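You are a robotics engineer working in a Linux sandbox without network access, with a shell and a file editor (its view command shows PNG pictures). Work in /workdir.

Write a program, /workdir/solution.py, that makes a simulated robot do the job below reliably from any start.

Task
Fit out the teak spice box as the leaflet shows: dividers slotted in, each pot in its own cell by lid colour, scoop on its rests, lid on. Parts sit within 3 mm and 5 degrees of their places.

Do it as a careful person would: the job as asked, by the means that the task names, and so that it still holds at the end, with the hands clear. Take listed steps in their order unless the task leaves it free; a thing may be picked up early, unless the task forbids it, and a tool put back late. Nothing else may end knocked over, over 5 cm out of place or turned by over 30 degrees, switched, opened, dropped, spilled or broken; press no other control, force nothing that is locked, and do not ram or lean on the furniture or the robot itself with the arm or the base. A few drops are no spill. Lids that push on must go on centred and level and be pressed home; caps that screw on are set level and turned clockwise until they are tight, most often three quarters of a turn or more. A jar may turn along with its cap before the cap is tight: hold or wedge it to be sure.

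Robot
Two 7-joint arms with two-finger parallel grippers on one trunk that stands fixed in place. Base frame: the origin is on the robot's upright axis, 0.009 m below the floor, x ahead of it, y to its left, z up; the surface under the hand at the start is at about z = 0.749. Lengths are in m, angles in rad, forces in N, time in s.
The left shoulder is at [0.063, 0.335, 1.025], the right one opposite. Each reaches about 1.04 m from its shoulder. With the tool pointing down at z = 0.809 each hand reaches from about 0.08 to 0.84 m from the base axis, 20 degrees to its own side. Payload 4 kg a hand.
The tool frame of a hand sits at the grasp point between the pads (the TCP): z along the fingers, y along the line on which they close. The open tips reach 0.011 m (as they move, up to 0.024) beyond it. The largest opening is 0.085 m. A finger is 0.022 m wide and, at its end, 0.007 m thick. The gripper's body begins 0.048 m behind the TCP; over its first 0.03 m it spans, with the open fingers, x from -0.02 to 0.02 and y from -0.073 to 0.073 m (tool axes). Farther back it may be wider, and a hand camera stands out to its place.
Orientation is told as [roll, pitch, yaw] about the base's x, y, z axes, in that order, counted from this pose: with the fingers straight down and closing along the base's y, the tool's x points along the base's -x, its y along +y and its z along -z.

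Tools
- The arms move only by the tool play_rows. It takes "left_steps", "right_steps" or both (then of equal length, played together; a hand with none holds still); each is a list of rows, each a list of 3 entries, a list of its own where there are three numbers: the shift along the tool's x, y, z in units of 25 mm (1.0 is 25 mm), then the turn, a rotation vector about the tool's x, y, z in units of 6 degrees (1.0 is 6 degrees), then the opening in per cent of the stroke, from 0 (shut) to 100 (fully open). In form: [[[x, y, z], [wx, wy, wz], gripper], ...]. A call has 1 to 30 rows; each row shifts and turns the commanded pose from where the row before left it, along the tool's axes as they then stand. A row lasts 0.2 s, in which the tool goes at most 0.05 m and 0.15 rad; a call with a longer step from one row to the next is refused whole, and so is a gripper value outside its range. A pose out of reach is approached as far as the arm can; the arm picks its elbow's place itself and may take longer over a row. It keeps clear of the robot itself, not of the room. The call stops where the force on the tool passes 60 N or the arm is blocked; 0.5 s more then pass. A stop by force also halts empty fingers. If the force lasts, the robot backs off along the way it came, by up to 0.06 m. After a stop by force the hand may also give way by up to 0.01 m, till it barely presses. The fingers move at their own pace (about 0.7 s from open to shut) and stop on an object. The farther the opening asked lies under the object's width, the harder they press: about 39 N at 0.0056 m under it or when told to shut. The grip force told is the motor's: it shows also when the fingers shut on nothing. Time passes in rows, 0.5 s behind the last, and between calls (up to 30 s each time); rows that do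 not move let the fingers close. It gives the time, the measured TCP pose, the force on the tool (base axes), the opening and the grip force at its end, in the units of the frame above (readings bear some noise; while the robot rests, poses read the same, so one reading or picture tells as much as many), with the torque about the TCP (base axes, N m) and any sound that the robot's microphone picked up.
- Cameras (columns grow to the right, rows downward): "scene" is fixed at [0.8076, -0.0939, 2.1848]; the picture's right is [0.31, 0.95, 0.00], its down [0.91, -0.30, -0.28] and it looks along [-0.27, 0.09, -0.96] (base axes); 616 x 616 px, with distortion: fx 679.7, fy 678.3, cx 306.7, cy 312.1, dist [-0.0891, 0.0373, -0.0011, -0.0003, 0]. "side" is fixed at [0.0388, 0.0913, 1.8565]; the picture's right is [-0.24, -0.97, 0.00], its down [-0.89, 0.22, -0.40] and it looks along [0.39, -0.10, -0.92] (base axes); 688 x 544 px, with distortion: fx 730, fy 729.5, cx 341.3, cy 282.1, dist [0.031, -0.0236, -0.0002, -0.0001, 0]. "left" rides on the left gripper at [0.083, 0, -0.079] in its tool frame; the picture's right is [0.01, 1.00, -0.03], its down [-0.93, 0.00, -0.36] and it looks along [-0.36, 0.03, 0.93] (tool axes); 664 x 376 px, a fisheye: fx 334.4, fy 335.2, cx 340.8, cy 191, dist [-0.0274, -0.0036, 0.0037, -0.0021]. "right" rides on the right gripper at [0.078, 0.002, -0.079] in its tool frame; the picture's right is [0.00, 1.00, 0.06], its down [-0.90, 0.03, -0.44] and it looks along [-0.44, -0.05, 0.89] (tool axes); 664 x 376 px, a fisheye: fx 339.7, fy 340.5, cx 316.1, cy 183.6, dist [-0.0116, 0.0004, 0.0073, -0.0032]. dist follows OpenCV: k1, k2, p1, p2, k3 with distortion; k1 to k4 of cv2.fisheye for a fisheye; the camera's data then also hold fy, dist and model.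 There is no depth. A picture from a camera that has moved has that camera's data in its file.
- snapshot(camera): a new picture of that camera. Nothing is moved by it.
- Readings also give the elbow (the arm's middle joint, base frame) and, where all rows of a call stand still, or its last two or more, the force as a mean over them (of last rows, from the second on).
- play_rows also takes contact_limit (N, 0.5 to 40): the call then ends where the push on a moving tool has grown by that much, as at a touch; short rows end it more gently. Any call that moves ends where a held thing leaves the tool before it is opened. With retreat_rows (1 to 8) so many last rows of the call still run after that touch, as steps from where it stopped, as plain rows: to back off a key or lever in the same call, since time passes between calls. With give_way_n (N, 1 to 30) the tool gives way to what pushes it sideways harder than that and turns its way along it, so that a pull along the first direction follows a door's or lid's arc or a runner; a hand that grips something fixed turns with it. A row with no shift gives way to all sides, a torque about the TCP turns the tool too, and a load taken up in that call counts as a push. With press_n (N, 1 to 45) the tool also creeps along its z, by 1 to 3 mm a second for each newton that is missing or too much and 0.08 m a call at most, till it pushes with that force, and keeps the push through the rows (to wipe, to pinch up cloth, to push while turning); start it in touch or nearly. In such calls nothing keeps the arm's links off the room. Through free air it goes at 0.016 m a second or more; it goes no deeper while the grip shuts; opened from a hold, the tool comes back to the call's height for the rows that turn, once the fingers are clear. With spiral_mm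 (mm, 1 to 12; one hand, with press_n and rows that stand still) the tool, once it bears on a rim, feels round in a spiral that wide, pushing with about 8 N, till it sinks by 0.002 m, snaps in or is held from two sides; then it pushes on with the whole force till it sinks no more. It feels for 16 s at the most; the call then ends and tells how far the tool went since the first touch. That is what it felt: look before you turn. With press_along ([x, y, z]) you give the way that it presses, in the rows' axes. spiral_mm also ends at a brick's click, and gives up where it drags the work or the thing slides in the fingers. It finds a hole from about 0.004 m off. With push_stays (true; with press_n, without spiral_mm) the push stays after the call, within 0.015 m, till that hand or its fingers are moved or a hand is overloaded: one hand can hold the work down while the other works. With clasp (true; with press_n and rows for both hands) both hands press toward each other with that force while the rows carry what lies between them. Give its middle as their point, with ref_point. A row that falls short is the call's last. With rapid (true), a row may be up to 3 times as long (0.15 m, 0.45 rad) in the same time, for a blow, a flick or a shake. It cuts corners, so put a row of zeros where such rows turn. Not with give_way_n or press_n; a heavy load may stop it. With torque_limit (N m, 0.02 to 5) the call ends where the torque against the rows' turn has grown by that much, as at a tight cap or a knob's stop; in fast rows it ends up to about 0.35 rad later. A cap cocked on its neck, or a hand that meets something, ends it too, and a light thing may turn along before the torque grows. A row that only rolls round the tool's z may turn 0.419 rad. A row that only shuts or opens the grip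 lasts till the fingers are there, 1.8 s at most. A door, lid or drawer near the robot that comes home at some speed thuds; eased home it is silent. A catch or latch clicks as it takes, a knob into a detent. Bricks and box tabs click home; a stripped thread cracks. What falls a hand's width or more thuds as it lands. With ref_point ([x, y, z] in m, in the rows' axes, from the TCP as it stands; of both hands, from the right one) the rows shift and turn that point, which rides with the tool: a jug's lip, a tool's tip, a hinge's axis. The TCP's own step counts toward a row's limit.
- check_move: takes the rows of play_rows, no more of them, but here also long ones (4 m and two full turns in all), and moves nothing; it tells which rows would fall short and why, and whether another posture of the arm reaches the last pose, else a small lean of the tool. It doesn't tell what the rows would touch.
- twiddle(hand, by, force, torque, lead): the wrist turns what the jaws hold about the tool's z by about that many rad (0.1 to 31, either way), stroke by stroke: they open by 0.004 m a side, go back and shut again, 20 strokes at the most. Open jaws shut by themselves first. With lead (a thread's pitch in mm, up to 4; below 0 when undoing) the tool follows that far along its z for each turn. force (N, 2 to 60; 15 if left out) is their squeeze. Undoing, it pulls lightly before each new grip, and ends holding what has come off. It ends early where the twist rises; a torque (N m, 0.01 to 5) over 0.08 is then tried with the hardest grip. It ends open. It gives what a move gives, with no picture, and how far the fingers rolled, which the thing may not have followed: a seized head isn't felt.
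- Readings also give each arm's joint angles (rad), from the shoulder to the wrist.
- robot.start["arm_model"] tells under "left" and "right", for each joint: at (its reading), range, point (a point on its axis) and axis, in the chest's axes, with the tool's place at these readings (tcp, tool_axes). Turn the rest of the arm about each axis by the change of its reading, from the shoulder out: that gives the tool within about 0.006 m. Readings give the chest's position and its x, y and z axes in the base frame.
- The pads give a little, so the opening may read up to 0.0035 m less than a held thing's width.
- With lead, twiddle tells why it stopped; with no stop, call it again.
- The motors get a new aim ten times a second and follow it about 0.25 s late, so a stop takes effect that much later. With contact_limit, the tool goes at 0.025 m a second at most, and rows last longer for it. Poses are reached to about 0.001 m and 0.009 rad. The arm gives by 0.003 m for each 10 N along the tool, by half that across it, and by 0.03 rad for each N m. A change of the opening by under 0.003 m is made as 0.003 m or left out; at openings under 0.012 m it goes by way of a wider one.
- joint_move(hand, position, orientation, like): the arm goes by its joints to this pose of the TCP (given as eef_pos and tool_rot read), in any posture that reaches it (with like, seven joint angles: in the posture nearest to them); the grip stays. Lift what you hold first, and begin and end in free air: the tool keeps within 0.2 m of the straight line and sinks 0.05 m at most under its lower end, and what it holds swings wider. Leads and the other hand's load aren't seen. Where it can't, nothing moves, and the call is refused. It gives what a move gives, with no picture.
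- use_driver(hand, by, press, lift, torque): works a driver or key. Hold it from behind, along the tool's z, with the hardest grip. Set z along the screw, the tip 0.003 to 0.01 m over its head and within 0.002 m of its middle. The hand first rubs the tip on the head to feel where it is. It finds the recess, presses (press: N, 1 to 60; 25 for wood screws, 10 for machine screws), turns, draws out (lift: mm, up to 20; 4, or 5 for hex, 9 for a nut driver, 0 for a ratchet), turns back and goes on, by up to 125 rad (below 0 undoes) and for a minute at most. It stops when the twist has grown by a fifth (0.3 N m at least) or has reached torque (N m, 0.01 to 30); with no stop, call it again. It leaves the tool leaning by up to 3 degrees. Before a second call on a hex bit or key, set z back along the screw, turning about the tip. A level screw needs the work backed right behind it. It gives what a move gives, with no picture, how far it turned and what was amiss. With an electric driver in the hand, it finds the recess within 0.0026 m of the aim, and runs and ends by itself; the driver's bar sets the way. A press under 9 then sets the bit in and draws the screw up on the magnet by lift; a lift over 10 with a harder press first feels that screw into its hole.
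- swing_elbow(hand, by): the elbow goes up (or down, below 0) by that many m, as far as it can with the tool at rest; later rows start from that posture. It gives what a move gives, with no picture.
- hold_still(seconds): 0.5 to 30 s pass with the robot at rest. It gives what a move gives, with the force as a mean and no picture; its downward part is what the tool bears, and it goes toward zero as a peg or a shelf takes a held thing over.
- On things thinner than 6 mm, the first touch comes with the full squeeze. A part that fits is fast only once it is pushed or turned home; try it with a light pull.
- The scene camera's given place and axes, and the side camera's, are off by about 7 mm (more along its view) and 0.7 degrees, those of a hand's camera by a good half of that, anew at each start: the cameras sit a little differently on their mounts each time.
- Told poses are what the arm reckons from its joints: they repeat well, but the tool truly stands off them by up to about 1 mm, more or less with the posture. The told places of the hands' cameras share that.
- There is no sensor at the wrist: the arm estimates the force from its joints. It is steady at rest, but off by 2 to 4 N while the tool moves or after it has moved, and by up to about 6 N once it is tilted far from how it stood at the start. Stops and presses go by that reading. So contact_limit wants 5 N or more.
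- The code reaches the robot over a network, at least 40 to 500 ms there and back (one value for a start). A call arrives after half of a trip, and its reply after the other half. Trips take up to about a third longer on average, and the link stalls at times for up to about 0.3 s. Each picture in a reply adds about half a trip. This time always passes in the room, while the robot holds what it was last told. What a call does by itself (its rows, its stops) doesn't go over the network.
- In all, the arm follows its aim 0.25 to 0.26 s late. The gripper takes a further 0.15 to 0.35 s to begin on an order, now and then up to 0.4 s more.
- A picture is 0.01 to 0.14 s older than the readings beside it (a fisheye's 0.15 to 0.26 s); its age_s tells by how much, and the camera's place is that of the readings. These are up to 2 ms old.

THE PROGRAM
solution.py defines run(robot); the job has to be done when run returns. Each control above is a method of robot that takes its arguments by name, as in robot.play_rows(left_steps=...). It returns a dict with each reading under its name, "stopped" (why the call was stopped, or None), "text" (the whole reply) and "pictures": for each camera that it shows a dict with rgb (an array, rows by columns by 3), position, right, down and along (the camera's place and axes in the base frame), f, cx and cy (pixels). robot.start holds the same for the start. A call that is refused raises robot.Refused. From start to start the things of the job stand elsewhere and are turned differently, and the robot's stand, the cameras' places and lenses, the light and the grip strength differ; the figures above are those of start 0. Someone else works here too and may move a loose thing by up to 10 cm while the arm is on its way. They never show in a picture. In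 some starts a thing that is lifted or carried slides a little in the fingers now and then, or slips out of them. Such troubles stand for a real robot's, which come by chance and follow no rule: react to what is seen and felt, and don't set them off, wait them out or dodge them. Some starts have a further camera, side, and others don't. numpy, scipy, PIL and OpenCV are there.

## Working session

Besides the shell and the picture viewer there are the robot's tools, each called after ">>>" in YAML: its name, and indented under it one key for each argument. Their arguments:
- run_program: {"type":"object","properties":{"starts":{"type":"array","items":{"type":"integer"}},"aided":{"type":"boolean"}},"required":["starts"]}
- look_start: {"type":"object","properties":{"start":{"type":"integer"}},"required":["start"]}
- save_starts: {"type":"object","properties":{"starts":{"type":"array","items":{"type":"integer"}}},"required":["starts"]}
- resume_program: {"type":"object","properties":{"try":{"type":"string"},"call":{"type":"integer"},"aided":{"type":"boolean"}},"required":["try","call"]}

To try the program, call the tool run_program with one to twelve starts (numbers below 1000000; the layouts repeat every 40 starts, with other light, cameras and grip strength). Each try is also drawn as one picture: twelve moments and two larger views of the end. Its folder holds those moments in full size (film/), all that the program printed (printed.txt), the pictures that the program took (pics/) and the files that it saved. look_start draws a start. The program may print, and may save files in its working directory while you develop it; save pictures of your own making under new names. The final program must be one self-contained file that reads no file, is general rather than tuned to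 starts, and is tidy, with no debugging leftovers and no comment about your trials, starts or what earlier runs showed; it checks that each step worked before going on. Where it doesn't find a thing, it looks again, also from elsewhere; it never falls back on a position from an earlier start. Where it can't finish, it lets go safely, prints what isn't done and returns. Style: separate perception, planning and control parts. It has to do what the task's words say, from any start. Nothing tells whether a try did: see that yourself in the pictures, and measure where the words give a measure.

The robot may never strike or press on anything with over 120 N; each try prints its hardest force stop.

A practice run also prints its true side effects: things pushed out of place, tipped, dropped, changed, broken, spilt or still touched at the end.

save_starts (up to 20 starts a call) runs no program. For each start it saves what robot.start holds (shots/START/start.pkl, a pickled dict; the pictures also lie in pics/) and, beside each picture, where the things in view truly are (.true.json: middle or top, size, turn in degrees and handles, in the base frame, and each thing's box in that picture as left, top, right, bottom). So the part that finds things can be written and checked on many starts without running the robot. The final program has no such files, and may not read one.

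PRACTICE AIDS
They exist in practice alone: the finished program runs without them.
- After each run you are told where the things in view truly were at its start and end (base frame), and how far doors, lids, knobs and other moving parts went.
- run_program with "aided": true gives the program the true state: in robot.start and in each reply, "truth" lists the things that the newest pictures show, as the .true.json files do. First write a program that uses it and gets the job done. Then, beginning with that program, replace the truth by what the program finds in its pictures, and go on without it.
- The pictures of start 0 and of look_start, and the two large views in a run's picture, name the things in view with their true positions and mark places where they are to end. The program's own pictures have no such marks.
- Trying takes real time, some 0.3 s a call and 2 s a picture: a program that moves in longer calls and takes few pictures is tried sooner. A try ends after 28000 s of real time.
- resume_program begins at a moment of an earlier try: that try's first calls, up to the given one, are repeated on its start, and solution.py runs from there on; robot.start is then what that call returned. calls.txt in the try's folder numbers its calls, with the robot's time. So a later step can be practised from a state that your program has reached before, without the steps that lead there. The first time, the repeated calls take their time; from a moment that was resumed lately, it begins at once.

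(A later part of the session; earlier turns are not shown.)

>>> run_program:
  starts: [120,121,122,123,130,131,136,138,139,142,146,149]
  aided: true

```text
start 120: the program ran to its end; ended at 1200 s after 551 calls; force stops 0; side effects: none; picture: runs/024_start120/film.png
truly, at the start (base frame, m): teak spice box middle [0.531, -0.031, 0.769], turned -95.0 degrees; short divider middle [0.251, -0.312, 0.77], turned 85.0 degrees; short divider middle [0.285, -0.315, 0.77], turned 85.0 degrees; short divider middle [0.319, -0.317, 0.77], turned 85.0 degrees; long divider middle [0.321, 0.327, 0.77], turned 82.0 degrees; long divider middle [0.354, 0.322, 0.77], turned 82.0 degrees; turmeric pot middle [0.446, 0.342, 0.785], turned 122.0 degrees; pepper pot middle [0.647, 0.415, 0.785], turned -149.0 degrees; chilli pot middle [0.619, 0.188, 0.785], turned -31.0 degrees; salt pot middle [0.622, 0.31, 0.785], turned 18.0 degrees; cardamom pot middle [0.503, 0.2, 0.785], turned 91.0 degrees; urad dal pot middle [0.603, 0.25, 0.785], turned -117.0 degrees; cloves pot middle [0.556, 0.318, 0.785], turned -110.0 degrees; toor dal pot middle [0.453, 0.28, 0.785], turned 22.0 degrees; cumin pot middle [0.546, 0.416, 0.785], turned 54.0 degrees; hing pot middle [0.471, 0.433, 0.785], turned -11.0 degrees
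truly, at the end (base frame, m): teak spice box middle [0.531, -0.031, 0.769], turned -95.0 degrees; short divider middle [0.545, -0.032, 0.772], turned 175.0 degrees; short divider middle [0.541, -0.088, 0.772], turned -5.0 degrees; short divider middle [0.55, 0.024, 0.772], turned -5.0 degrees; long divider middle [0.517, -0.03, 0.772], turned -94.0 degrees; long divider middle [0.574, -0.035, 0.772], turned 85.0 degrees; turmeric pot middle [0.609, 0.048, 0.787], turned 103.0 degrees; pepper pot middle [0.604, -0.009, 0.787], turned 177.0 degrees; chilli pot middle [0.6, -0.066, 0.787], turned -49.0 degrees; salt pot middle [0.596, -0.122, 0.787], turned -1.0 degrees; cardamom pot middle [0.553, 0.051, 0.787], turned 72.0 degrees; urad dal pot middle [0.548, -0.003, 0.787], turned -137.0 degrees; cloves pot middle [0.544, -0.059, 0.787], turned -131.0 degrees; toor dal pot middle [0.539, -0.118, 0.787], turned -8.0 degrees; cumin pot middle [0.496, 0.057, 0.787], turned 19.0 degrees; hing pot middle [0.491, 0.0, 0.787], turned -45.0 degrees
[261] orange pot: it is not between the fingers
[452] scoop: a pot is not seen in its cell
[549] the spice box is fitted out
[551] real 1666 cpu 173 elbow (0.353, 522)

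start 121: the program ran to its end; ended at 1037 s after 511 calls; force stops 0; side effects: none; picture: runs/024_start121/film.png
truly, at the start (base frame, m): teak spice box middle [0.672, -0.076, 0.772], turned -91.0 degrees; short divider middle [0.441, -0.419, 0.773], turned 91.0 degrees; short divider middle [0.478, -0.418, 0.773], turned 91.0 degrees; short divider middle [0.515, -0.417, 0.773], turned 91.0 degrees; long divider middle [0.473, 0.239, 0.773], turned 90.0 degrees; long divider middle [0.51, 0.239, 0.773], turned 90.0 degrees; turmeric pot middle [0.616, 0.295, 0.79], turned 164.0 degrees; pepper pot middle [0.616, 0.376, 0.79], turned -90.0 degrees; chilli pot middle [0.7, 0.373, 0.79], turned -101.0 degrees; salt pot middle [0.716, 0.187, 0.79], turned 141.0 degrees; cardamom pot middle [0.789, 0.271, 0.79], turned 151.0 degrees; urad dal pot middle [0.61, 0.121, 0.79], turned -169.0 degrees; cloves pot middle [0.695, 0.107, 0.79], turned -27.0 degrees; toor dal pot middle [0.772, 0.346, 0.79], turned -33.0 degrees; cumin pot middle [0.624, 0.204, 0.79], turned 107.0 degrees; hing pot middle [0.785, 0.2, 0.79], turned -61.0 degrees
truly, at the end (base frame, m): teak spice box middle [0.672, -0.076, 0.772], turned -91.0 degrees; short divider middle [0.687, -0.139, 0.775], turned 179.0 degrees; short divider middle [0.688, -0.077, 0.775], turned 179.0 degrees; short divider middle [0.69, -0.016, 0.775], turned -1.0 degrees; long divider middle [0.72, -0.077, 0.775], turned 89.0 degrees; long divider middle [0.657, -0.077, 0.775], turned 89.0 degrees; turmeric pot middle [0.751, 0.013, 0.792], turned 148.0 degrees; pepper pot middle [0.752, -0.046, 0.792], turned -154.0 degrees; chilli pot middle [0.75, -0.11, 0.792], turned -147.0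 degrees; salt pot middle [0.747, -0.172, 0.792], turned 126.0 degrees; cardamom pot middle [0.691, 0.015, 0.792], turned 135.0 degrees; urad dal pot middle [0.69, -0.047, 0.792], turned -170.0 degrees; cloves pot middle [0.689, -0.107, 0.792], turned -43.0 degrees; toor dal pot middle [0.686, -0.171, 0.792], turned -64.0 degrees; cumin pot middle [0.628, 0.017, 0.792], turned 91.0 degrees; hing pot middle [0.627, -0.046, 0.792], turned -76.0 degrees
[509] the spice box is fitted out
[511] real 1420 cpu 81 elbow (0.3181, 40)

start 122: the program ran to its end; ended at 1288 s after 583 calls; force stops 0; side effects: none; picture: runs/024_start122/film.png
truly, at the start (base frame, m): teak spice box middle [0.456, -0.001, 0.768], turned -93.0 degrees; short divider middle [0.238, -0.314, 0.769], turned 88.0 degrees; short divider middle [0.28, -0.3, 0.769], turned 94.0 degrees; short divider middle [0.313, -0.317, 0.769], turned -92.0 degrees; long divider middle [0.272, 0.313, 0.769], turned 87.0 degrees; long divider middle [0.309, 0.311, 0.769], turned 87.0 degrees; turmeric pot middle [0.593, 0.175, 0.786], turned 101.0 degrees; pepper pot middle [0.497, 0.426, 0.786], turned -123.0 degrees; chilli pot middle [0.511, 0.286, 0.786], turned -109.0 degrees; salt pot middle [0.409, 0.255, 0.786], turned 145.0 degrees; cardamom pot middle [0.574, 0.266, 0.786], turned -91.0 degrees; urad dal pot middle [0.499, 0.17, 0.786], turned 110.0 degrees; cloves pot middle [0.499, 0.351, 0.786], turned -127.0 degrees; toor dal pot middle [0.576, 0.354, 0.786], turned -156.0 degrees; cumin pot middle [0.587, 0.422, 0.786], turned -93.0 degrees; hing pot middle [0.427, 0.479, 0.782], turned 32.0 degrees
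truly, at the end (base frame, m): teak spice box middle [0.456, -0.001, 0.768], turned -93.0 degrees; short divider middle [0.472, -0.002, 0.771], turned -3.0 degrees; short divider middle [0.469, -0.064, 0.771], turned -3.0 degrees; short divider middle [0.475, 0.06, 0.771], turned 177.0 degrees; long divider middle [0.441, 0.0, 0.771], turned 87.0 degrees; long divider middle [0.503, -0.004, 0.771], turned 87.0 degrees; turmeric pot middle [0.538, 0.087, 0.788], turned 84.0 degrees; pepper pot middle [0.537, 0.027, 0.788], turned -156.0 degrees; chilli pot middle [0.533, -0.035, 0.788], turned -129.0 degrees; salt pot middle [0.53, -0.099, 0.788], turned 127.0 degrees; cardamom pot middle [0.477, 0.091, 0.788], turned -108.0 degrees; urad dal pot middle [0.474, 0.029, 0.788], turned 106.0 degrees; cloves pot middle [0.471, -0.033, 0.788], turned -160.0 degrees; toor dal pot middle [0.468, -0.096, 0.788], turned 170.0 degrees; cumin pot middle [0.414, 0.095, 0.788], turned -126.0 degrees; hing pot middle [0.411, 0.032, 0.788], turned 75.0 degrees
[431] scoop: a pot is not seen in its cell
[581] the spice box is fitted out
[583] real 1834 cpu 175 elbow (0.36, 122)

start 123: the program ran to its end; ended at 1161 s after 545 calls; force stops 0; side effects: none; picture: runs/024_start123/film.png
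truly, at the start (base frame, m): teak spice box middle [0.469, -0.025, 0.761], turned -94.0 degrees; short divider middle [0.29, -0.314, 0.762], turned 87.0 degrees; short divider middle [0.323, -0.315, 0.762], turned 87.0 degrees; short divider middle [0.354, -0.304, 0.762], turned 82.0 degrees; long divider middle [0.301, 0.284, 0.762], turned 88.0 degrees; long divider middle [0.348, 0.281, 0.762], turned 85.0 degrees; turmeric pot middle [0.449, 0.307, 0.777], turned -94.0 degrees; pepper pot middle [0.515, 0.179, 0.777], turned 160.0 degrees; chilli pot middle [0.512, 0.24, 0.777], turned 68.0 degrees; salt pot middle [0.58, 0.231, 0.777], turned -103.0 degrees; cardamom pot middle [0.509, 0.3, 0.777], turned -75.0 degrees; urad dal pot middle [0.593, 0.17, 0.777], turned 133.0 degrees; cloves pot middle [0.452, 0.157, 0.777], turned 155.0 degrees; toor dal pot middle [0.528, 0.377, 0.777], turned 23.0 degrees; cumin pot middle [0.595, 0.367, 0.777], turned 40.0 degrees; hing pot middle [0.591, 0.3, 0.777], turned -74.0 degrees
truly, at the end (base frame, m): teak spice box middle [0.469, -0.025, 0.761], turned -94.0 degrees; short divider middle [0.487, 0.03, 0.764], turned -4.0 degrees; short divider middle [0.48, -0.081, 0.764], turned -4.0 degrees; short divider middle [0.483, -0.025, 0.764], turned -4.0 degrees; long divider middle [0.456, -0.023, 0.764], turned 86.0 degrees; long divider middle [0.511, -0.027, 0.764], turned 86.0 degrees; turmeric pot middle [0.544, 0.054, 0.779], turned -113.0 degrees; pepper pot middle [0.541, -0.002, 0.779], turned 156.0 degrees; chilli pot middle [0.538, -0.057, 0.779], turned 64.0 degrees; salt pot middle [0.534, -0.113, 0.779], turned -137.0 degrees; cardamom pot middle [0.488, 0.058, 0.779], turned -92.0 degrees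; urad dal pot middle [0.486, 0.002, 0.779], turned 114.0 degrees; cloves pot middle [0.481, -0.054, 0.779], turned 136.0 degrees; toor dal pot middle [0.478, -0.11, 0.779], turned -12.0 degrees; cumin pot middle [0.433, 0.061, 0.779], turned 6.0 degrees; hing pot middle [0.429, 0.005, 0.779], turned -107.0 degrees
[73] middle short divider: it is no longer where it was
[543] the spice box is fitted out
[545] real 1591 cpu 132 elbow (0.3511, 89)

start 130: the program ran to its end; ended at 1781 s after 640 calls; force stops 0; side effects: none; picture: runs/024_start130/film.png
truly, at the start (base frame, m): teak spice box middle [0.629, -0.022, 0.766], turned -86.0 degrees; short divider middle [0.418, -0.347, 0.767], turned 88.0 degrees; short divider middle [0.452, -0.348, 0.767], turned 88.0 degrees; short divider middle [0.475, -0.351, 0.767], turned 89.0 degrees; long divider middle [0.481, 0.281, 0.767], turned 86.0 degrees; long divider middle [0.499, 0.287, 0.767], turned 86.0 degrees; turmeric pot middle [0.762, 0.39, 0.782], turned -93.0 degrees; pepper pot middle [0.745, 0.26, 0.782], turned -144.0 degrees; chilli pot middle [0.731, 0.158, 0.782], turned -64.0 degrees; salt pot middle [0.683, 0.326, 0.782], turned -152.0 degrees; cardamom pot middle [0.603, 0.367, 0.782], turned -53.0 degrees; urad dal pot middle [0.684, 0.253, 0.782], turned 146.0 degrees; cloves pot middle [0.596, 0.231, 0.782], turned -175.0 degrees; toor dal pot middle [0.578, 0.165, 0.782], turned 118.0 degrees; cumin pot middle [0.665, 0.172, 0.782], turned -174.0 degrees; hing pot middle [0.621, 0.305, 0.782], turned -7.0 degrees
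truly, at the end (base frame, m): teak spice box middle [0.629, -0.022, 0.766], turned -86.0 degrees; short divider middle [0.648, -0.077, 0.769], turned 4.0 degrees; short divider middle [0.644, -0.021, 0.769], turned 4.0 degrees; short divider middle [0.64, 0.034, 0.769], turned 4.0 degrees; long divider middle [0.616, -0.023, 0.769], turned 94.0 degrees; long divider middle [0.672, -0.02, 0.769], turned 94.0 degrees; turmeric pot middle [0.696, 0.065, 0.784], turned -118.0 degrees; pepper pot middle [0.699, 0.01, 0.784], turned -170.0 degrees; chilli pot middle [0.702, -0.045, 0.784], turned -75.0 degrees; salt pot middle [0.706, -0.101, 0.784], turned -178.0 degrees; cardamom pot middle [0.638, 0.063, 0.784], turned -80.0 degrees; urad dal pot middle [0.643, 0.006, 0.784], turned 135.0 degrees; cloves pot middle [0.646, -0.05, 0.784], turned 174.0 degrees; toor dal pot middle [0.651, -0.104, 0.784], turned 107.0 degrees; cumin pot middle [0.582, 0.059, 0.784], turned 174.0 degrees; hing pot middle [0.587, 0.002, 0.784], turned -18.0 degrees
[160] front long divider: it is not between the fingers
[184] front long divider: the fingers met something on their way down
[248] front long divider: stopped in row 7 (left hand): the arm was blocked (upper arm on something outside); the commanded pose is now the measured one
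[638] the spice box is fitted out
[640] real 2295 cpu 399 elbow (0.406, 238)

start 131: the program ran to its end; ended at 1110 s after 550 calls; force stops 0; side effects: none; picture: runs/024_start131/film.png
truly, at the start (base frame, m): teak spice box middle [0.536, -0.084, 0.756], turned -100.0 degrees; short divider middle [0.293, -0.404, 0.757], turned 94.0 degrees; short divider middle [0.327, -0.401, 0.757], turned 94.0 degrees; short divider middle [0.361, -0.399, 0.757], turned 94.0 degrees; long divider middle [0.337, 0.236, 0.757], turned 86.0 degrees; long divider middle [0.371, 0.234, 0.757], turned -93.0 degrees; turmeric pot middle [0.621, 0.182, 0.771], turned -74.0 degrees; pepper pot middle [0.685, 0.396, 0.764], turned 105.0 degrees; chilli pot middle [0.49, 0.316, 0.771], turned 0.0 degrees; salt pot middle [0.53, 0.126, 0.771], turned 166.0 degrees; cardamom pot middle [0.541, 0.279, 0.771], turned -92.0 degrees; urad dal pot middle [0.586, 0.406, 0.764], turned 168.0 degrees; cloves pot middle [0.481, 0.175, 0.771], turned -95.0 degrees; toor dal pot middle [0.63, 0.246, 0.771], turned 109.0 degrees; cumin pot middle [0.456, 0.111, 0.771], turned 91.0 degrees; hing pot middle [0.464, 0.26, 0.771], turned -26.0 degrees
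truly, at the end (base frame, m): teak spice box middle [0.536, -0.084, 0.756], turned -100.0 degrees; short divider middle [0.55, -0.087, 0.759], turned 170.0 degrees; short divider middle [0.54, -0.142, 0.759], turned 170.0 degrees; short divider middle [0.56, -0.032, 0.759], turned 170.0 degrees; long divider middle [0.522, -0.082, 0.759], turned 80.0 degrees; long divider middle [0.578, -0.091, 0.759], turned -100.0 degrees; turmeric pot middle [0.62, -0.014, 0.773], turned -98.0 degrees; pepper pot middle [0.611, -0.07, 0.773], turned 64.0 degrees; chilli pot middle [0.601, -0.125, 0.773], turned -10.0 degrees; salt pot middle [0.591, -0.179, 0.773], turned 156.0 degrees; cardamom pot middle [0.565, -0.005, 0.773], turned -118.0 degrees; urad dal pot middle [0.556, -0.06, 0.773], turned 127.0 degrees; cloves pot middle [0.546, -0.114, 0.773], turned -105.0 degrees; toor dal pot middle [0.536, -0.17, 0.773], turned 85.0 degrees; cumin pot middle [0.511, 0.006, 0.773], turned 81.0 degrees; hing pot middle [0.501, -0.049, 0.773], turned -51.0 degrees
[548] the spice box is fitted out
[550] real 1530 cpu 92 elbow (0.3091, 39)

start 136: the program ran to its end; ended at 1251 s after 537 calls; force stops 0; side effects: none; picture: runs/024_start136/film.png
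truly, at the start (base frame, m): teak spice box middle [0.693, 0.007, 0.758], turned -80.0 degrees; short divider middle [0.495, -0.316, 0.759], turned 86.0 degrees; short divider middle [0.529, -0.318, 0.759], turned 86.0 degrees; short divider middle [0.563, -0.321, 0.759], turned 86.0 degrees; long divider middle [0.45, 0.288, 0.758], turned 94.0 degrees; long divider middle [0.484, 0.29, 0.758], turned 94.0 degrees; turmeric pot middle [0.731, 0.333, 0.774], turned -95.0 degrees; pepper pot middle [0.663, 0.352, 0.774], turned -24.0 degrees; chilli pot middle [0.731, 0.261, 0.774], turned -108.0 degrees; salt pot middle [0.591, 0.254, 0.774], turned -40.0 degrees; cardamom pot middle [0.593, 0.318, 0.774], turned -164.0 degrees; urad dal pot middle [0.666, 0.462, 0.77], turned -36.0 degrees; cloves pot middle [0.668, 0.289, 0.774], turned -10.0 degrees; toor dal pot middle [0.571, 0.183, 0.774], turned 173.0 degrees; cumin pot middle [0.661, 0.205, 0.774], turned -119.0 degrees; hing pot middle [0.754, 0.435, 0.774], turned 43.0 degrees
truly, at the end (base frame, m): teak spice box middle [0.693, 0.007, 0.758], turned -80.0 degrees; short divider middle [0.707, 0.01, 0.76], turned 10.0 degrees; short divider middle [0.717, -0.046, 0.76], turned 10.0 degrees; short divider middle [0.698, 0.066, 0.76], turned 10.0 degrees; long divider middle [0.679, 0.005, 0.76], turned 100.0 degrees; long divider middle [0.736, 0.014, 0.76], turned -80.0 degrees; turmeric pot middle [0.749, 0.103, 0.776], turned -115.0 degrees; pepper pot middle [0.758, 0.048, 0.776], turned -46.0 degrees; chilli pot middle [0.768, -0.007, 0.776], turned -113.0 degrees; salt pot middle [0.777, -0.065, 0.776], turned -61.0 degrees; cardamom pot middle [0.693, 0.093, 0.776], turned 178.0 degrees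; urad dal pot middle [0.703, 0.037, 0.776], turned -118.0 degrees; cloves pot middle [0.713, -0.018, 0.776], turned 30.0 degrees; toor dal pot middle [0.723, -0.075, 0.776], turned 153.0 degrees; cumin pot middle [0.636, 0.084, 0.776], turned -122.0 degrees; hing pot middle [0.647, 0.028, 0.776], turned 8.0 degrees
[282] purple pot: the fingers met something on their way down
[535] the spice box is fitted out
[537] real 1686 cpu 115 elbow (0.341, 40)

start 138: the program ran to its end; ended at 1056 s after 502 calls; force stops 0; side effects: none; picture: runs/024_start138/film.png
truly, at the start (base frame, m): teak spice box middle [0.626, -0.025, 0.768], turned -88.0 degrees; short divider middle [0.448, -0.351, 0.769], turned 92.0 degrees; short divider middle [0.486, -0.349, 0.769], turned 92.0 degrees; short divider middle [0.51, -0.35, 0.769], turned 93.0 degrees; long divider middle [0.413, 0.271, 0.769], turned 92.0 degrees; long divider middle [0.451, 0.273, 0.769], turned 92.0 degrees; turmeric pot middle [0.64, 0.306, 0.785], turned 99.0 degrees; pepper pot middle [0.712, 0.341, 0.785], turned 128.0 degrees; chilli pot middle [0.573, 0.409, 0.785], turned -142.0 degrees; salt pot middle [0.745, 0.163, 0.785], turned -137.0 degrees; cardamom pot middle [0.638, 0.389, 0.785], turned -14.0 degrees; urad dal pot middle [0.645, 0.227, 0.785], turned -22.0 degrees; cloves pot middle [0.718, 0.415, 0.785], turned 118.0 degrees; toor dal pot middle [0.553, 0.319, 0.785], turned -51.0 degrees; cumin pot middle [0.588, 0.143, 0.785], turned 14.0 degrees; hing pot middle [0.563, 0.252, 0.785], turned -86.0 degrees
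truly, at the end (base frame, m): teak spice box middle [0.626, -0.025, 0.768], turned -88.0 degrees; short divider middle [0.644, -0.088, 0.771], turned -178.0 degrees; short divider middle [0.642, -0.025, 0.771], turned -178.0 degrees; short divider middle [0.64, 0.037, 0.771], turned 2.0 degrees; long divider middle [0.611, -0.026, 0.771], turned 92.0 degrees; long divider middle [0.673, -0.024, 0.771], turned 92.0 degrees; turmeric pot middle [0.702, 0.07, 0.788], turned 86.0 degrees; pepper pot middle [0.704, 0.008, 0.788], turned 99.0 degrees; chilli pot middle [0.706, -0.054, 0.788], turned 175.0 degrees; salt pot middle [0.708, -0.116, 0.788], turned -151.0 degrees; cardamom pot middle [0.638, 0.069, 0.788], turned -40.0 degrees; urad dal pot middle [0.64, 0.007, 0.788], turned -35.0 degrees; cloves pot middle [0.644, -0.057, 0.788], turned 91.0 degrees; toor dal pot middle [0.646, -0.118, 0.788], turned -78.0 degrees; cumin pot middle [0.576, 0.069, 0.788], turned 2.0 degrees; hing pot middle [0.579, 0.004, 0.788], turned -99.0 degrees
[248] yellow pot: it is not seen in its place
[500] the spice box is fitted out
[502] real 1466 cpu 111 elbow (0.3571, 94)

start 139: the program ran to its end; ended at 1324 s after 514 calls; force stops 0; side effects: none; picture: runs/024_start139/film.png
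truly, at the start (base frame, m): teak spice box middle [0.486, -0.053, 0.753], turned -90.0 degrees; short divider middle [0.252, -0.329, 0.754], turned 83.0 degrees; short divider middle [0.28, -0.35, 0.755], turned 88.0 degrees; short divider middle [0.32, -0.338, 0.754], turned 83.0 degrees; long divider middle [0.318, 0.257, 0.754], turned 90.0 degrees; long divider middle [0.337, 0.257, 0.754], turned 89.0 degrees; turmeric pot middle [0.45, 0.356, 0.77], turned 16.0 degrees; pepper pot middle [0.595, 0.302, 0.77], turned 88.0 degrees; chilli pot middle [0.578, 0.137, 0.77], turned -57.0 degrees; salt pot middle [0.467, 0.281, 0.77], turned -2.0 degrees; cardamom pot middle [0.517, 0.156, 0.77], turned 84.0 degrees; urad dal pot middle [0.591, 0.236, 0.77], turned -144.0 degrees; cloves pot middle [0.532, 0.219, 0.77], turned 155.0 degrees; toor dal pot middle [0.539, 0.358, 0.77], turned 7.0 degrees; cumin pot middle [0.605, 0.37, 0.77], turned -63.0 degrees; hing pot middle [0.448, 0.211, 0.77], turned 93.0 degrees
truly, at the end (base frame, m): teak spice box middle [0.486, -0.053, 0.753], turned -90.0 degrees; short divider middle [0.501, -0.053, 0.756], turned -180.0 degrees; short divider middle [0.501, -0.109, 0.756], turned -180.0 degrees; short divider middle [0.5, 0.004, 0.756], turned 0.0 degrees; long divider middle [0.473, -0.053, 0.756], turned 90.0 degrees; long divider middle [0.529, -0.053, 0.756], turned 90.0 degrees; turmeric pot middle [0.557, 0.032, 0.771], turned -14.0 degrees; pepper pot middle [0.558, -0.025, 0.771], turned 73.0 degrees; chilli pot middle [0.558, -0.081, 0.771], turned -74.0 degrees; salt pot middle [0.557, -0.138, 0.771], turned -31.0 degrees; cardamom pot middle [0.501, 0.031, 0.771], turned 85.0 degrees; urad dal pot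 middle [0.501, -0.024, 0.771], turned -170.0 degrees; cloves pot middle [0.501, -0.081, 0.771], turned 124.0 degrees; toor dal pot middle [0.501, -0.138, 0.771], turned -23.0 degrees; cumin pot middle [0.444, 0.033, 0.771], turned -93.0 degrees; hing pot middle [0.445, -0.025, 0.771], turned 78.0 degrees
[512] the spice box is fitted out
[514] real 1726 cpu 142 elbow (0.3379, 46)

start 142: the program ran to its end; ended at 1206 s after 555 calls; force stops 0; side effects: none; picture: runs/024_start142/film.png
truly, at the start (base frame, m): teak spice box middle [0.53, 0.017, 0.754], turned -93.0 degrees; short divider middle [0.335, -0.333, 0.755], turned 93.0 degrees; short divider middle [0.373, -0.337, 0.755], turned 98.0 degrees; short divider middle [0.4, -0.33, 0.755], turned 93.0 degrees; long divider middle [0.354, 0.316, 0.755], turned 87.0 degrees; long divider middle [0.387, 0.315, 0.755], turned 87.0 degrees; turmeric pot middle [0.624, 0.185, 0.769], turned 83.0 degrees; pepper pot middle [0.473, 0.336, 0.769], turned -143.0 degrees; chilli pot middle [0.622, 0.336, 0.769], turned -101.0 degrees; salt pot middle [0.618, 0.26, 0.769], turned 52.0 degrees; cardamom pot middle [0.543, 0.197, 0.769], turned 168.0 degrees; urad dal pot middle [0.498, 0.284, 0.769], turned -108.0 degrees; cloves pot middle [0.457, 0.208, 0.769], turned -123.0 degrees; toor dal pot middle [0.631, 0.395, 0.769], turned -80.0 degrees; cumin pot middle [0.561, 0.414, 0.769], turned 92.0 degrees; hing pot middle [0.467, 0.475, 0.762], turned -79.0 degrees
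truly, at the end (base frame, m): teak spice box middle [0.53, 0.017, 0.754], turned -93.0 degrees; short divider middle [0.541, -0.039, 0.757], turned 177.0 degrees; short divider middle [0.544, 0.016, 0.757], turned 177.0 degrees; short divider middle [0.547, 0.07, 0.757], turned 177.0 degrees; long divider middle [0.517, 0.017, 0.757], turned 87.0 degrees; long divider middle [0.571, 0.014, 0.757], turned 87.0 degrees; turmeric pot middle [0.604, 0.094, 0.771], turned 65.0 degrees; pepper pot middle [0.601, 0.04, 0.771], turned -174.0 degrees; chilli pot middle [0.597, -0.014, 0.771], turned -149.0 degrees; salt pot middle [0.595, -0.071, 0.771], turned 35.0 degrees; cardamom pot middle [0.549, 0.097, 0.771], turned 150.0 degrees; urad dal pot middle [0.545, 0.042, 0.771], turned -127.0 degrees; cloves pot middle [0.544, -0.012, 0.771], turned -141.0 degrees; toor dal pot middle [0.54, -0.066, 0.771], turned -112.0 degrees; cumin pot middle [0.494, 0.101, 0.771], turned 61.0 degrees; hing pot middle [0.492, 0.045, 0.771], turned -112.0 degrees
[218] black pot: it is not between the fingers
[553] the spice box is fitted out
[555] real 1535 cpu 122 elbow (0.3821, 104)

start 146: the program ran to its end; ended at 1229 s after 512 calls; force stops 0; side effects: none; picture: runs/024_start146/film.png
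truly, at the start (base frame, m): teak spice box middle [0.718, -0.062, 0.755], turned -77.0 degrees; short divider middle [0.486, -0.367, 0.756], turned 85.0 degrees; short divider middle [0.508, -0.375, 0.756], turned 84.0 degrees; short divider middle [0.54, -0.378, 0.756], turned 84.0 degrees; long divider middle [0.543, 0.241, 0.756], turned 89.0 degrees; long divider middle [0.575, 0.24, 0.756], turned 89.0 degrees; turmeric pot middle [0.75, 0.331, 0.771], turned -16.0 degrees; pepper pot middle [0.681, 0.21, 0.771], turned -50.0 degrees; chilli pot middle [0.685, 0.27, 0.771], turned -55.0 degrees; salt pot middle [0.668, 0.142, 0.771], turned 26.0 degrees; cardamom pot middle [0.818, 0.198, 0.771], turned -173.0 degrees; urad dal pot middle [0.755, 0.142, 0.771], turned 81.0 degrees; cloves pot middle [0.679, 0.33, 0.771], turned -73.0 degrees; toor dal pot middle [0.826, 0.323, 0.771], turned 83.0 degrees; cumin pot middle [0.742, 0.261, 0.771], turned 140.0 degrees; hing pot middle [0.813, 0.14, 0.771], turned -144.0 degrees
truly, at the end (base frame, m): teak spice box middle [0.718, -0.062, 0.755], turned -77.0 degrees; short divider middle [0.744, -0.111, 0.758], turned 13.0 degrees; short divider middle [0.731, -0.059, 0.758], turned 13.0 degrees; short divider middle [0.719, -0.006, 0.758], turned 13.0 degrees; long divider middle [0.705, -0.064, 0.758], turned -77.0 degrees; long divider middle [0.758, -0.053, 0.758], turned -77.0 degrees; turmeric pot middle [0.765, 0.031, 0.772], turned -32.0 degrees; pepper pot middle [0.777, -0.02, 0.772], turned -66.0 degrees; chilli pot middle [0.79, -0.073, 0.772], turned -87.0 degrees; salt pot middle [0.802, -0.125, 0.772], turned 8.0 degrees; cardamom pot middle [0.713, 0.02, 0.772], turned -175.0 degrees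; urad dal pot middle [0.725, -0.034, 0.772], turned 79.0 degrees; cloves pot middle [0.737, -0.084, 0.772], turned -105.0 degrees; toor dal pot middle [0.75, -0.138, 0.772], turned 50.0 degrees; cumin pot middle [0.662, 0.008, 0.772], turned 124.0 degrees; hing pot middle [0.672, -0.045, 0.772], turned -159.0 degrees
[510] the spice box is fitted out
[512] real 1595 cpu 103 elbow (0.32, 40)

start 149: the program ran to its end; ended at 2419 s after 1041 calls; force stops 0; side effects: none; picture: runs/024_start149/film.png
truly, at the start (base frame, m): teak spice box middle [0.717, -0.034, 0.752], turned -82.0 degrees; short divider middle [0.466, -0.342, 0.753], turned 91.0 degrees; short divider middle [0.494, -0.343, 0.753], turned 86.0 degrees; short divider middle [0.532, -0.34, 0.753], turned 91.0 degrees; long divider middle [0.511, 0.296, 0.753], turned 84.0 degrees; long divider middle [0.539, 0.304, 0.753], turned -92.0 degrees; turmeric pot middle [0.708, 0.18, 0.767], turned 132.0 degrees; pepper pot middle [0.794, 0.401, 0.767], turned 25.0 degrees; chilli pot middle [0.639, 0.35, 0.767], turned -120.0 degrees; salt pot middle [0.634, 0.408, 0.767], turned -157.0 degrees; cardamom pot middle [0.784, 0.189, 0.767], turned 91.0 degrees; urad dal pot middle [0.643, 0.284, 0.767], turned 20.0 degrees; cloves pot middle [0.702, 0.397, 0.767], turned 157.0 degrees; toor dal pot middle [0.637, 0.217, 0.767], turned -81.0 degrees; cumin pot middle [0.724, 0.335, 0.767], turned -66.0 degrees; hing pot middle [0.781, 0.349, 0.767], turned 16.0 degrees
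truly, at the end (base frame, m): teak spice box middle [0.717, -0.034, 0.752], turned -82.0 degrees; short divider middle [0.731, -0.032, 0.755], turned 8.0 degrees; short divider middle [0.739, -0.086, 0.755], turned 8.0 degrees; short divider middle [0.723, 0.023, 0.755], turned 8.0 degrees; long divider middle [0.759, -0.028, 0.755], turned -82.0 degrees; long divider middle [0.704, -0.036, 0.755], turned 98.0 degrees; turmeric pot middle [0.775, 0.057, 0.769], turned 125.0 degrees; pepper pot middle [0.782, 0.005, 0.769], turned -29.0 degrees; chilli pot middle [0.79, -0.051, 0.769], turned -157.0 degrees; salt pot middle [0.798, -0.106, 0.769], turned 121.0 degrees; cardamom pot middle [0.72, 0.049, 0.769], turned 83.0 degrees; urad dal pot middle [0.728, -0.004, 0.769], turned -162.0 degrees; cloves pot middle [0.736, -0.059, 0.769], turned 115.0 degrees; toor dal pot middle [0.743, -0.114, 0.769], turned -103.0 degrees; cumin pot middle [0.665, 0.043, 0.769], turned -88.0 degrees; hing pot middle [0.672, -0.012, 0.769], turned -21.0 degrees
[313] white pot: it is not between the fingers
[373] white pot: the hand does not get there
[438] white pot: the hand does not get there
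[1035] the scoop could not be fitted
[1039] not done: scoop, lid
[1041] real 2968 cpu 244 elbow (0.3442, 617)
```

```bash
cd /workdir && ls && wc -l src/*.py && ls runs | tail -20
```

```text
__pycache__
ba.py
base.py
cal0.pkl
dev.py
devtail.py
dump.py
ed.py
ends.py
er.py
er2.py
er3.py
er4.py
er5.py
ex1.py
ex2.py
ex3.py
exp_tail.py
fake.py
geo.py
kin.py
leaf0.pkl
lib.py
m1.py
m2.py
m3.py
meas.py
mk.sh
mont.py
pics
pv.py
q.py
q2.py
refine.py
rp.py
runs
sc.py
sd.py
shots
slides.py
slips.py
solution.py
sr.py
src
src_v1
st.py
start0
sv.py
t1.py
t2.py
t3.py
t4.py
t5.py
t6.py
t7.py
t8.py
t9.py
tl.py
tp.py
v
   148 src/a_geometry.py
   236 src/b_shapes.py
    66 src/c_view.py
   213 src/d_fit.py
   339 src/e_scene.py
   205 src/f_reach.py
   337 src/g_plan.py
   142 src/h_hand.py
   169 src/i_look.py
   366 src/j_job.py
  2221 total
021_start6
022_start12
022_start25
022_start33
022_start6
023_start12
023_start25
023_start6
024_start120
024_start121
024_start122
024_start123
024_start130
024_start131
024_start136
024_start138
024_start139
024_start142
024_start146
024_start149
```

```bash
cd /workdir && cat src/j_job.py
```

```text
# ======================================================================================
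# Control: the job
# ======================================================================================

class Handling:
    """Carries out one transfer of a part."""

    PROOF = 0.035       # the gain in support by which a part has to show that it slid in the fingers

    def __init__(self, lookout, transfer):
        self.lookout, self.scene, self.transfer, self.part = lookout, lookout.scene, transfer, transfer.part
        self.stance = transfer.take
        self.refuge = transfer.take.frame       # where the hand sets the part down if it cannot go on
        self.in_hand = self.grasped = inverse(self.stance.hold.frame)
        self.proof = self.PROOF if lean(self.part.frame) < 4 * DEG and transfer.meeting is None else 0.0

    @property
    def hand(self):
        return self.lookout.hands[self.stance.side]

    @property
    def width(self):
        return self.stance.hold.width

    def check_hold(self, stopped=None):
        self.part.frame = self.hand.frame @ self.in_hand
        if not self.hand.holds(self.width):
            raise Mishap("it is not between the fingers")
        if stopped:
            raise Mishap(stopped)

    def check_arrival(self, hand, goal):
        if not hand.is_at(goal):
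            raise Mishap("the hand does not get there")

    def note_grasp(self, stance):
        """The fingers have closed at about that stance, and have centred the part between them."""
        self.stance = stance
        offset = inverse(self.hand.frame) @ stance.frame
        offset[1, 3] = 0
        self.in_hand = self.grasped = offset @ inverse(stance.hold.frame)
        self.check_hold()

    def go_over(self):
        hand, over = self.hand, backed_off(self.stance.frame, 0.035)
        hand.opening = self.width + 2 * self.stance.gap
        if not hand.fly(raised(over, 0.035)):
            hand.move(over, step=0.02, rest=1)
        self.check_arrival(hand, over)

    def take(self):
        hand, stance = self.hand, self.stance
        self.go_over()
        if hand.move(stance.frame, step=0.004, contact_limit=7) and not hand.is_at(stance.frame, 3 * MM):
            self.scene.bumps += Solids(hand.fingers().items[::3])
            raise Mishap("the fingers met something on their way down")
        hand.squeeze(self.width)
        self.note_grasp(stance)
        self.check_hold(hand.move(raised(hand.frame, 0.012), step=0.004))
        self.scene.bumps = Solids()

    def load(self):
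        return self.part.shape.solids.placed(self.in_hand, self.part.scale).skin()

    def carry(self, goal):
        self.check_hold(self.hand.fly(goal, self.load(), step=0.03))

    def hand_over(self):
        """Passes the part to the other hand in the air."""
        giver, taker, hold = self.hand, self.hand.partner, self.transfer.put.hold
        back = pose(-HANDOVER_RUN * EZ)
        giving, taking = self.transfer.meeting @ inverse(self.in_hand), self.transfer.meeting @ hold.frame
        self.carry(giving @ back)
        taker.go_empty(taking @ back)
        taker.grip(hold.width + 2 * HANDOVER_GAP)
        self.check_hold(giver.move(giving @ back, giving, step=0.02, rest=1))
        self.check_arrival(giver, giving)
        self.find_in_hand([self.lookout.snap(hand) for hand in (giver, taker)], 0.0)
        taking = self.part.frame @ hold.frame
        if not taker.move(taking @ back, taking @ pose(-0.045 * EZ), step=0.02, rest=1):
            taker.move(taking, step=0.004, contact_limit=10)
        if taker.is_at(taking, 4 * MM):
            taker.squeeze(hold.width)
        passed = taker.holds(hold.width)
        leaver, keeper = (giver, taker) if passed else (taker, giver)
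        leaver.grip((self.width if passed else hold.width) + 2 * HANDOVER_GAP)
        if passed:
            self.note_grasp(replace(self.transfer.put, frame=taking))
            self.refuge = refuge_for(self.scene, self.transfer, taker.reach)
        for hand in (leaver, keeper):
            hand.move(hand.frame @ back, step=0.015)
        leaver.park()
        self.check_hold(None if passed else "the other hand did not get hold of it")

    def find_box(self, views):
        """Fits the box, and lets the watching camera give way to the one on the working hand."""
        scene, watching = self.scene, views[1]
        told, grid = watching.frame, self.part.shape not in DIVIDERS
        blockers = [other for other in scene.others(scene.box) if not (grid and other.shape in DIVIDERS)]
        for wide in (1, 4):
            box = scene.box_with_dividers() if grid else replace(scene.box)
            plays = [Play([box], (1.5 * wide, 1.5 * wide, 0.7), (0.05, 0.05, 0.4 * wide)), Play([watching], 0.7, 0.1)]
            if fit([box], views, plays, blockers, 10 + 5 * wide).support(box) > SURE[BOX]:
                scene.move_box(box.frame, self.part)
                return True
            watching.frame = told
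        return False

    def find_in_hand(self, views, proof):
        hand, part, found = self.hand, self.part, []
        pads = inverse(self.grasped) @ pose((tip_reach(self.width) - 0.008) * EZ)
        for doubt, shift, turn, reach in ((0, 0.8, 0.4, 10), (proof, 2.5, 2.5, 20), (proof + 0.01, 9, 10, 44)):
            trial = replace(part, frame=hand.frame @ self.grasped)
            plays = [Play([trial], (shift, 0.4, shift), (0.5, turn, 0.4), pivot=pads)]
            if part.shape is SCOOP:
                plays.append(Play([trial], 0, (0, 2 + turn, 0)))
            found.append((fit([trial], views, plays, self.scene.others(part), reach).support(trial) - doubt, trial))
        best = max(found, key=lambda item: item[0])
        if best[0] < 0.8 * SURE[part.shape]:
            raise Mishap("it is not seen between the fingers")
        part.frame, self.in_hand = best[1].frame, inverse(hand.frame) @ best[1].frame
        if best is not found[0]:
            self.grasped = self.in_hand

    def measure(self, proof):
        """Sees where the box is and how the part lies in the fingers."""
        hand = self.hand
        if not hand.partner.faces(self.part.middle):
            self.lookout.watch(hand, hand.frame, self.part)
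        views = [self.lookout.snap(hand.partner), self.lookout.snap(hand)][::-1]
        self.check_hold()
        if not self.find_box(views) and not self.scene.seek_box(views, self.part):
            raise Mishap("the box is not seen where it was")
        self.find_in_hand(views, proof)

    def seat(self, place):
        """The tool's frame with the part in its place."""
        return nearest_twin(place.frame(self.scene.box), self.part) @ inverse(self.in_hand)

    def line_up(self, place, proof):
        hand, height = self.hand, place.hover(self.part.scale)
        for _ in range(4):
            goal = raised(self.seat(place), height)
            self.check_hold(hand.move(goal, step=0.02, rest=1))
            self.check_arrival(hand, goal)
            self.measure(proof)
            shift, turn = separation(hand.frame, raised(self.seat(place), height))
            if shift < 3 * MM and turn < 2 * DEG:
                return

    def sinking(self, frame, gap=0.0):
        """How far the finger tips would have to rise from the tool's frame to be clear of the box's rim."""
        tips = carry(frame, finger_skin(self.width + 2 * gap))[:, 2].min()
        return self.scene.box.points(RIM * EZ)[2] + 0.3 * MM - tips

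    def insert(self, place):
        hand, entry = self.hand, place.entry * self.part.scale * MM + 0.004
        if place.shape in (SCOOP, LID):     # these are lined up lower than the tops of the pots
            self.measure(self.proof)
        for attempt, aside in enumerate((0 * EX, 0 * EX, EX, -EX, EY, -EY)):
            self.line_up(place, 0.0 if attempt == 1 else self.proof)
            seat = pose(1.5 * MM * self.scene.box.frame[:3, :3] @ aside) @ self.seat(place)
            heights = np.arange(self.sinking(seat) if place.drop else -2 * MM, entry, 2 * MM)[::-1]
            self.check_hold(hand.move(at_height(seat, hand.frame[2, 3] - 0.002)))
            if not hand.move(raised(seat, entry), step=0.005, contact_limit=8):
                hand.play([raised(seat, height) for height in heights], contact_limit=8)
            self.check_hold()
            height = (hand.frame - seat)[2, 3]
            if height < 10 * MM if self.part.shape is POT else height < place.drop + 3.5 * MM and self.is_home(place):
                return
        raise Mishap("it does not go in")

    def is_home(self, place):
        self.measure(self.PROOF)
        home = replace(self.part, frame=nearest_twin(place.frame(self.scene.box), self.part))
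        return length(self.part.core() - home.core()).max() < place.drop + 2.5 * MM

    def press_home(self):
        self.hand.play([self.hand.frame] * 8, press_n=20, press_along=(-self.hand.frame[2, :3]).tolist())

    def set_down(self, frame):
        """Lowers the part at the tool's frame until it touches."""
        if not self.hand.move(raised(frame, 0.025), step=0.02, rest=1):
            self.hand.move(raised(frame, -3 * MM), step=0.002, contact_limit=7)
        self.part.frame = self.hand.frame @ self.in_hand

    def let_go(self, gap):
        self.hand.grip(max(self.width + 2 * gap, 0.0125))
        over = backed_off(self.hand.frame, 0.03)
        self.hand.move(over, step=0.01)
        self.hand.move(raised(over, 0.04), rest=1)

    def look_back(self):
        """Sees how the part lies now that it is free."""
        views = [self.lookout.snap(hand) for hand in (self.hand.partner, self.hand)]
        if not all(self.scene.track(self.part, views, (1.5, 1.5, 1.0)) for _ in range(2)):
            raise Mishap("it is not seen in its place")

    def turn_back(self, place):
        """Turns and slides the scoop a little on its rests, with finger tips that just reach over the box's rim.

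        It stays pressed down while they open, as it would spin otherwise."""
        hand, home, gap = self.hand, place.frame(self.scene.box), 2.5 * MM
        change = difference(inverse(home) @ self.part.frame, pose())
        now, roll = home @ pose(change[1] * EY), np.clip(change[4], -5.5 * DEG, 5.5 * DEG)
        start = now @ turned(math.copysign(4 * DEG, roll) * EY) @ raised(self.stance.hold.frame, place.drop)
        hand.opening = self.width + 2 * gap
        hand.move(raised(start, 0.006), step=0.02, rest=1)
        hand.move(raised(start, -0.012), step=0.002, contact_limit=6)
        if -0.3 * MM < self.sinking(hand.frame, gap) < 3 * MM:
            hand.squeeze(self.width)
            hand.move(raised(home @ turned(-roll * EY) @ inverse(now) @ hand.frame, -0.9 * MM), rest=1)
        self.let_go(gap)

    def set_right(self, place):
        """Sets right a scoop that has rolled as it came down on its rests."""
        self.go_over()
        for _ in range(5):
            if self.scene.is_on_rests(self.part) and not self.scene.part_at(place):
                self.turn_back(place)
                self.look_back()

    def break_off(self):
        """Ends the transfer safely: a part that is still held is set down."""
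        if self.hand.holds(self.width):
            self.hand.fly(self.refuge, self.load(), step=0.03)
            self.part.frame = self.hand.frame @ self.in_hand
        if self.hand.holds(self.width):
            self.set_down(self.refuge)
        self.let_go(self.stance.gap)

    def deliver(self, place):
        """Brings the part into the place; without one, to the spare place that the transfer names."""
        try:
            self.take()
            if self.transfer.meeting is not None:
                self.hand_over()
            self.carry(self.transfer.put.frame)
            if place:
                self.insert(place)
            else:
                self.set_down(self.transfer.put.frame)
        except Mishap:
            self.break_off()
            raise
        if place and place.shape is LID:
            self.press_home()
        self.let_go(self.transfer.put.gap)
        if place:
            self.part.frame = place.frame(self.scene.box) if place.drop else self.part.frame
            self.look_back()


class Job:
    ATTEMPTS = 9

    def __init__(self, robot):
        readings = dict(robot.start)
        self.hands = {side: Hand(robot, side, readings) for side in ("right", "left")}
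        self.hands["left"].partner, self.hands["right"].partner = self.hands.values()
        self.lookout = Lookout(robot, self.hands)
        self.attempts = collections.Counter()
        self.focus = None       # the part that is being dealt with

    @property
    def scene(self):
        return self.lookout.scene

    def work(self):
        self.lookout.get_bearings()
        self.scene.places = places(self.lookout.read_leaflet())
        self.lookout.survey_mats()
        while self.scene.empty_places():
            self.attempt(self.next_place())

    def next_place(self):
        """An empty place of the first step that is not complete. One that gave trouble waits for the others."""
        empty = self.scene.empty_places()
        place = min((place for place in empty if place.shape is empty[0].shape), key=lambda one: self.attempts[one] // 3)
        if self.attempts[place] >= self.ATTEMPTS:
            raise Mishap(f"the {place.title} could not be fitted")
        return place

    def attempt(self, place):
        self.focus = None
        self.attempts[place] += 1 if parts_for(self.scene, place) else 3
        try:
            self.fill(place)
        except Mishap as mishap:
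            print(f"{place.title}: {mishap}")
            if self.focus in self.scene.parts:
                self.scene.lose(self.focus)
            self.lookout.search(place, self.focus)

    def fill(self, place):
        self.lookout.warn_hands()
        if place.shape is SCOOP and self.attempts[place] == 1:
            self.lookout.check_pots()
            self.inspect_scoop()
        transfer, goal = self.prepare(place)
        handling = Handling(self.lookout, transfer)
        if goal and self.scene.is_on_rests(transfer.part):
            handling.set_right(goal)
        else:
            handling.deliver(goal)
        if goal and not self.scene.part_at(goal) and not self.scene.is_on_rests(transfer.part):
            raise Mishap("it does not sit in its place")

    def inspect_scoop(self):
        """How far the scoop is rolled on its round handle shows only from close by."""
        for self.focus in self.scene.of_shape(SCOOP):
            self.scene.lose(self.focus)
            self.lookout.inspect(self.focus.middle, SCOOP)

    def plan(self, place, parts):
        """A transfer of one of the parts and its goal: the place, or None where it has to be set aside first."""
        if not parts:
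            raise Mishap("it was not found")
        self.focus, reaches = parts[0], {side: hand.reach for side, hand in self.hands.items()}
        seats = twins(raised(place.frame(self.scene.box), place.drop), place.shape)
        planner = plan_touch if self.scene.is_on_rests(parts[0]) else plan_transfer
        transfer = place.suits(parts[0]) and planner(self.scene, reaches, parts, seats)
        if transfer:
            return transfer, place
        for goals in spare_places(self.scene, parts[0]):
            transfer = plan_transfer(self.scene, reaches, parts[:1], goals)
            if transfer:
                return transfer, None
        self.scene.bumps = Solids()
        raise Mishap("there is no way to take it")

    def prepare(self, place):
        """Chooses a part for the place, and plans its transfer from a fresh close look."""
        transfer, goal = self.plan(place, parts_for(self.scene, place))
        hand, self.focus = self.hands[transfer.take.side], transfer.part
        if goal and transfer.meeting is None:
            over = raised(transfer.put.frame, place.hover(self.focus.scale))
            self.lookout.watch(hand, over, replace(self.focus, frame=over @ inverse(transfer.put.hold.frame)))
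        else:
            hand.partner.park()
        view = self.lookout.look_closely(hand, self.focus, hand.reach.split(transfer.take.frame)[0])
        if not self.scene.track(self.focus, [view]):
            raise Mishap("it is no longer where it was")
        return self.plan(place, [self.focus])

    def finish(self):
        if self.scene:
            for hand in self.hands.values():
                hand.park()
        if not self.scene or not self.scene.places:
            print("not done: everything")
        elif self.scene.empty_places():
            print("not done: " + ", ".join(place.title for place in self.scene.empty_places()))
        else:
            print("the spice box is fitted out")


def run(robot):
    job = Job(robot)
    try:
        job.work()
    except Mishap as mishap:
        print(mishap)
    job.finish()
```

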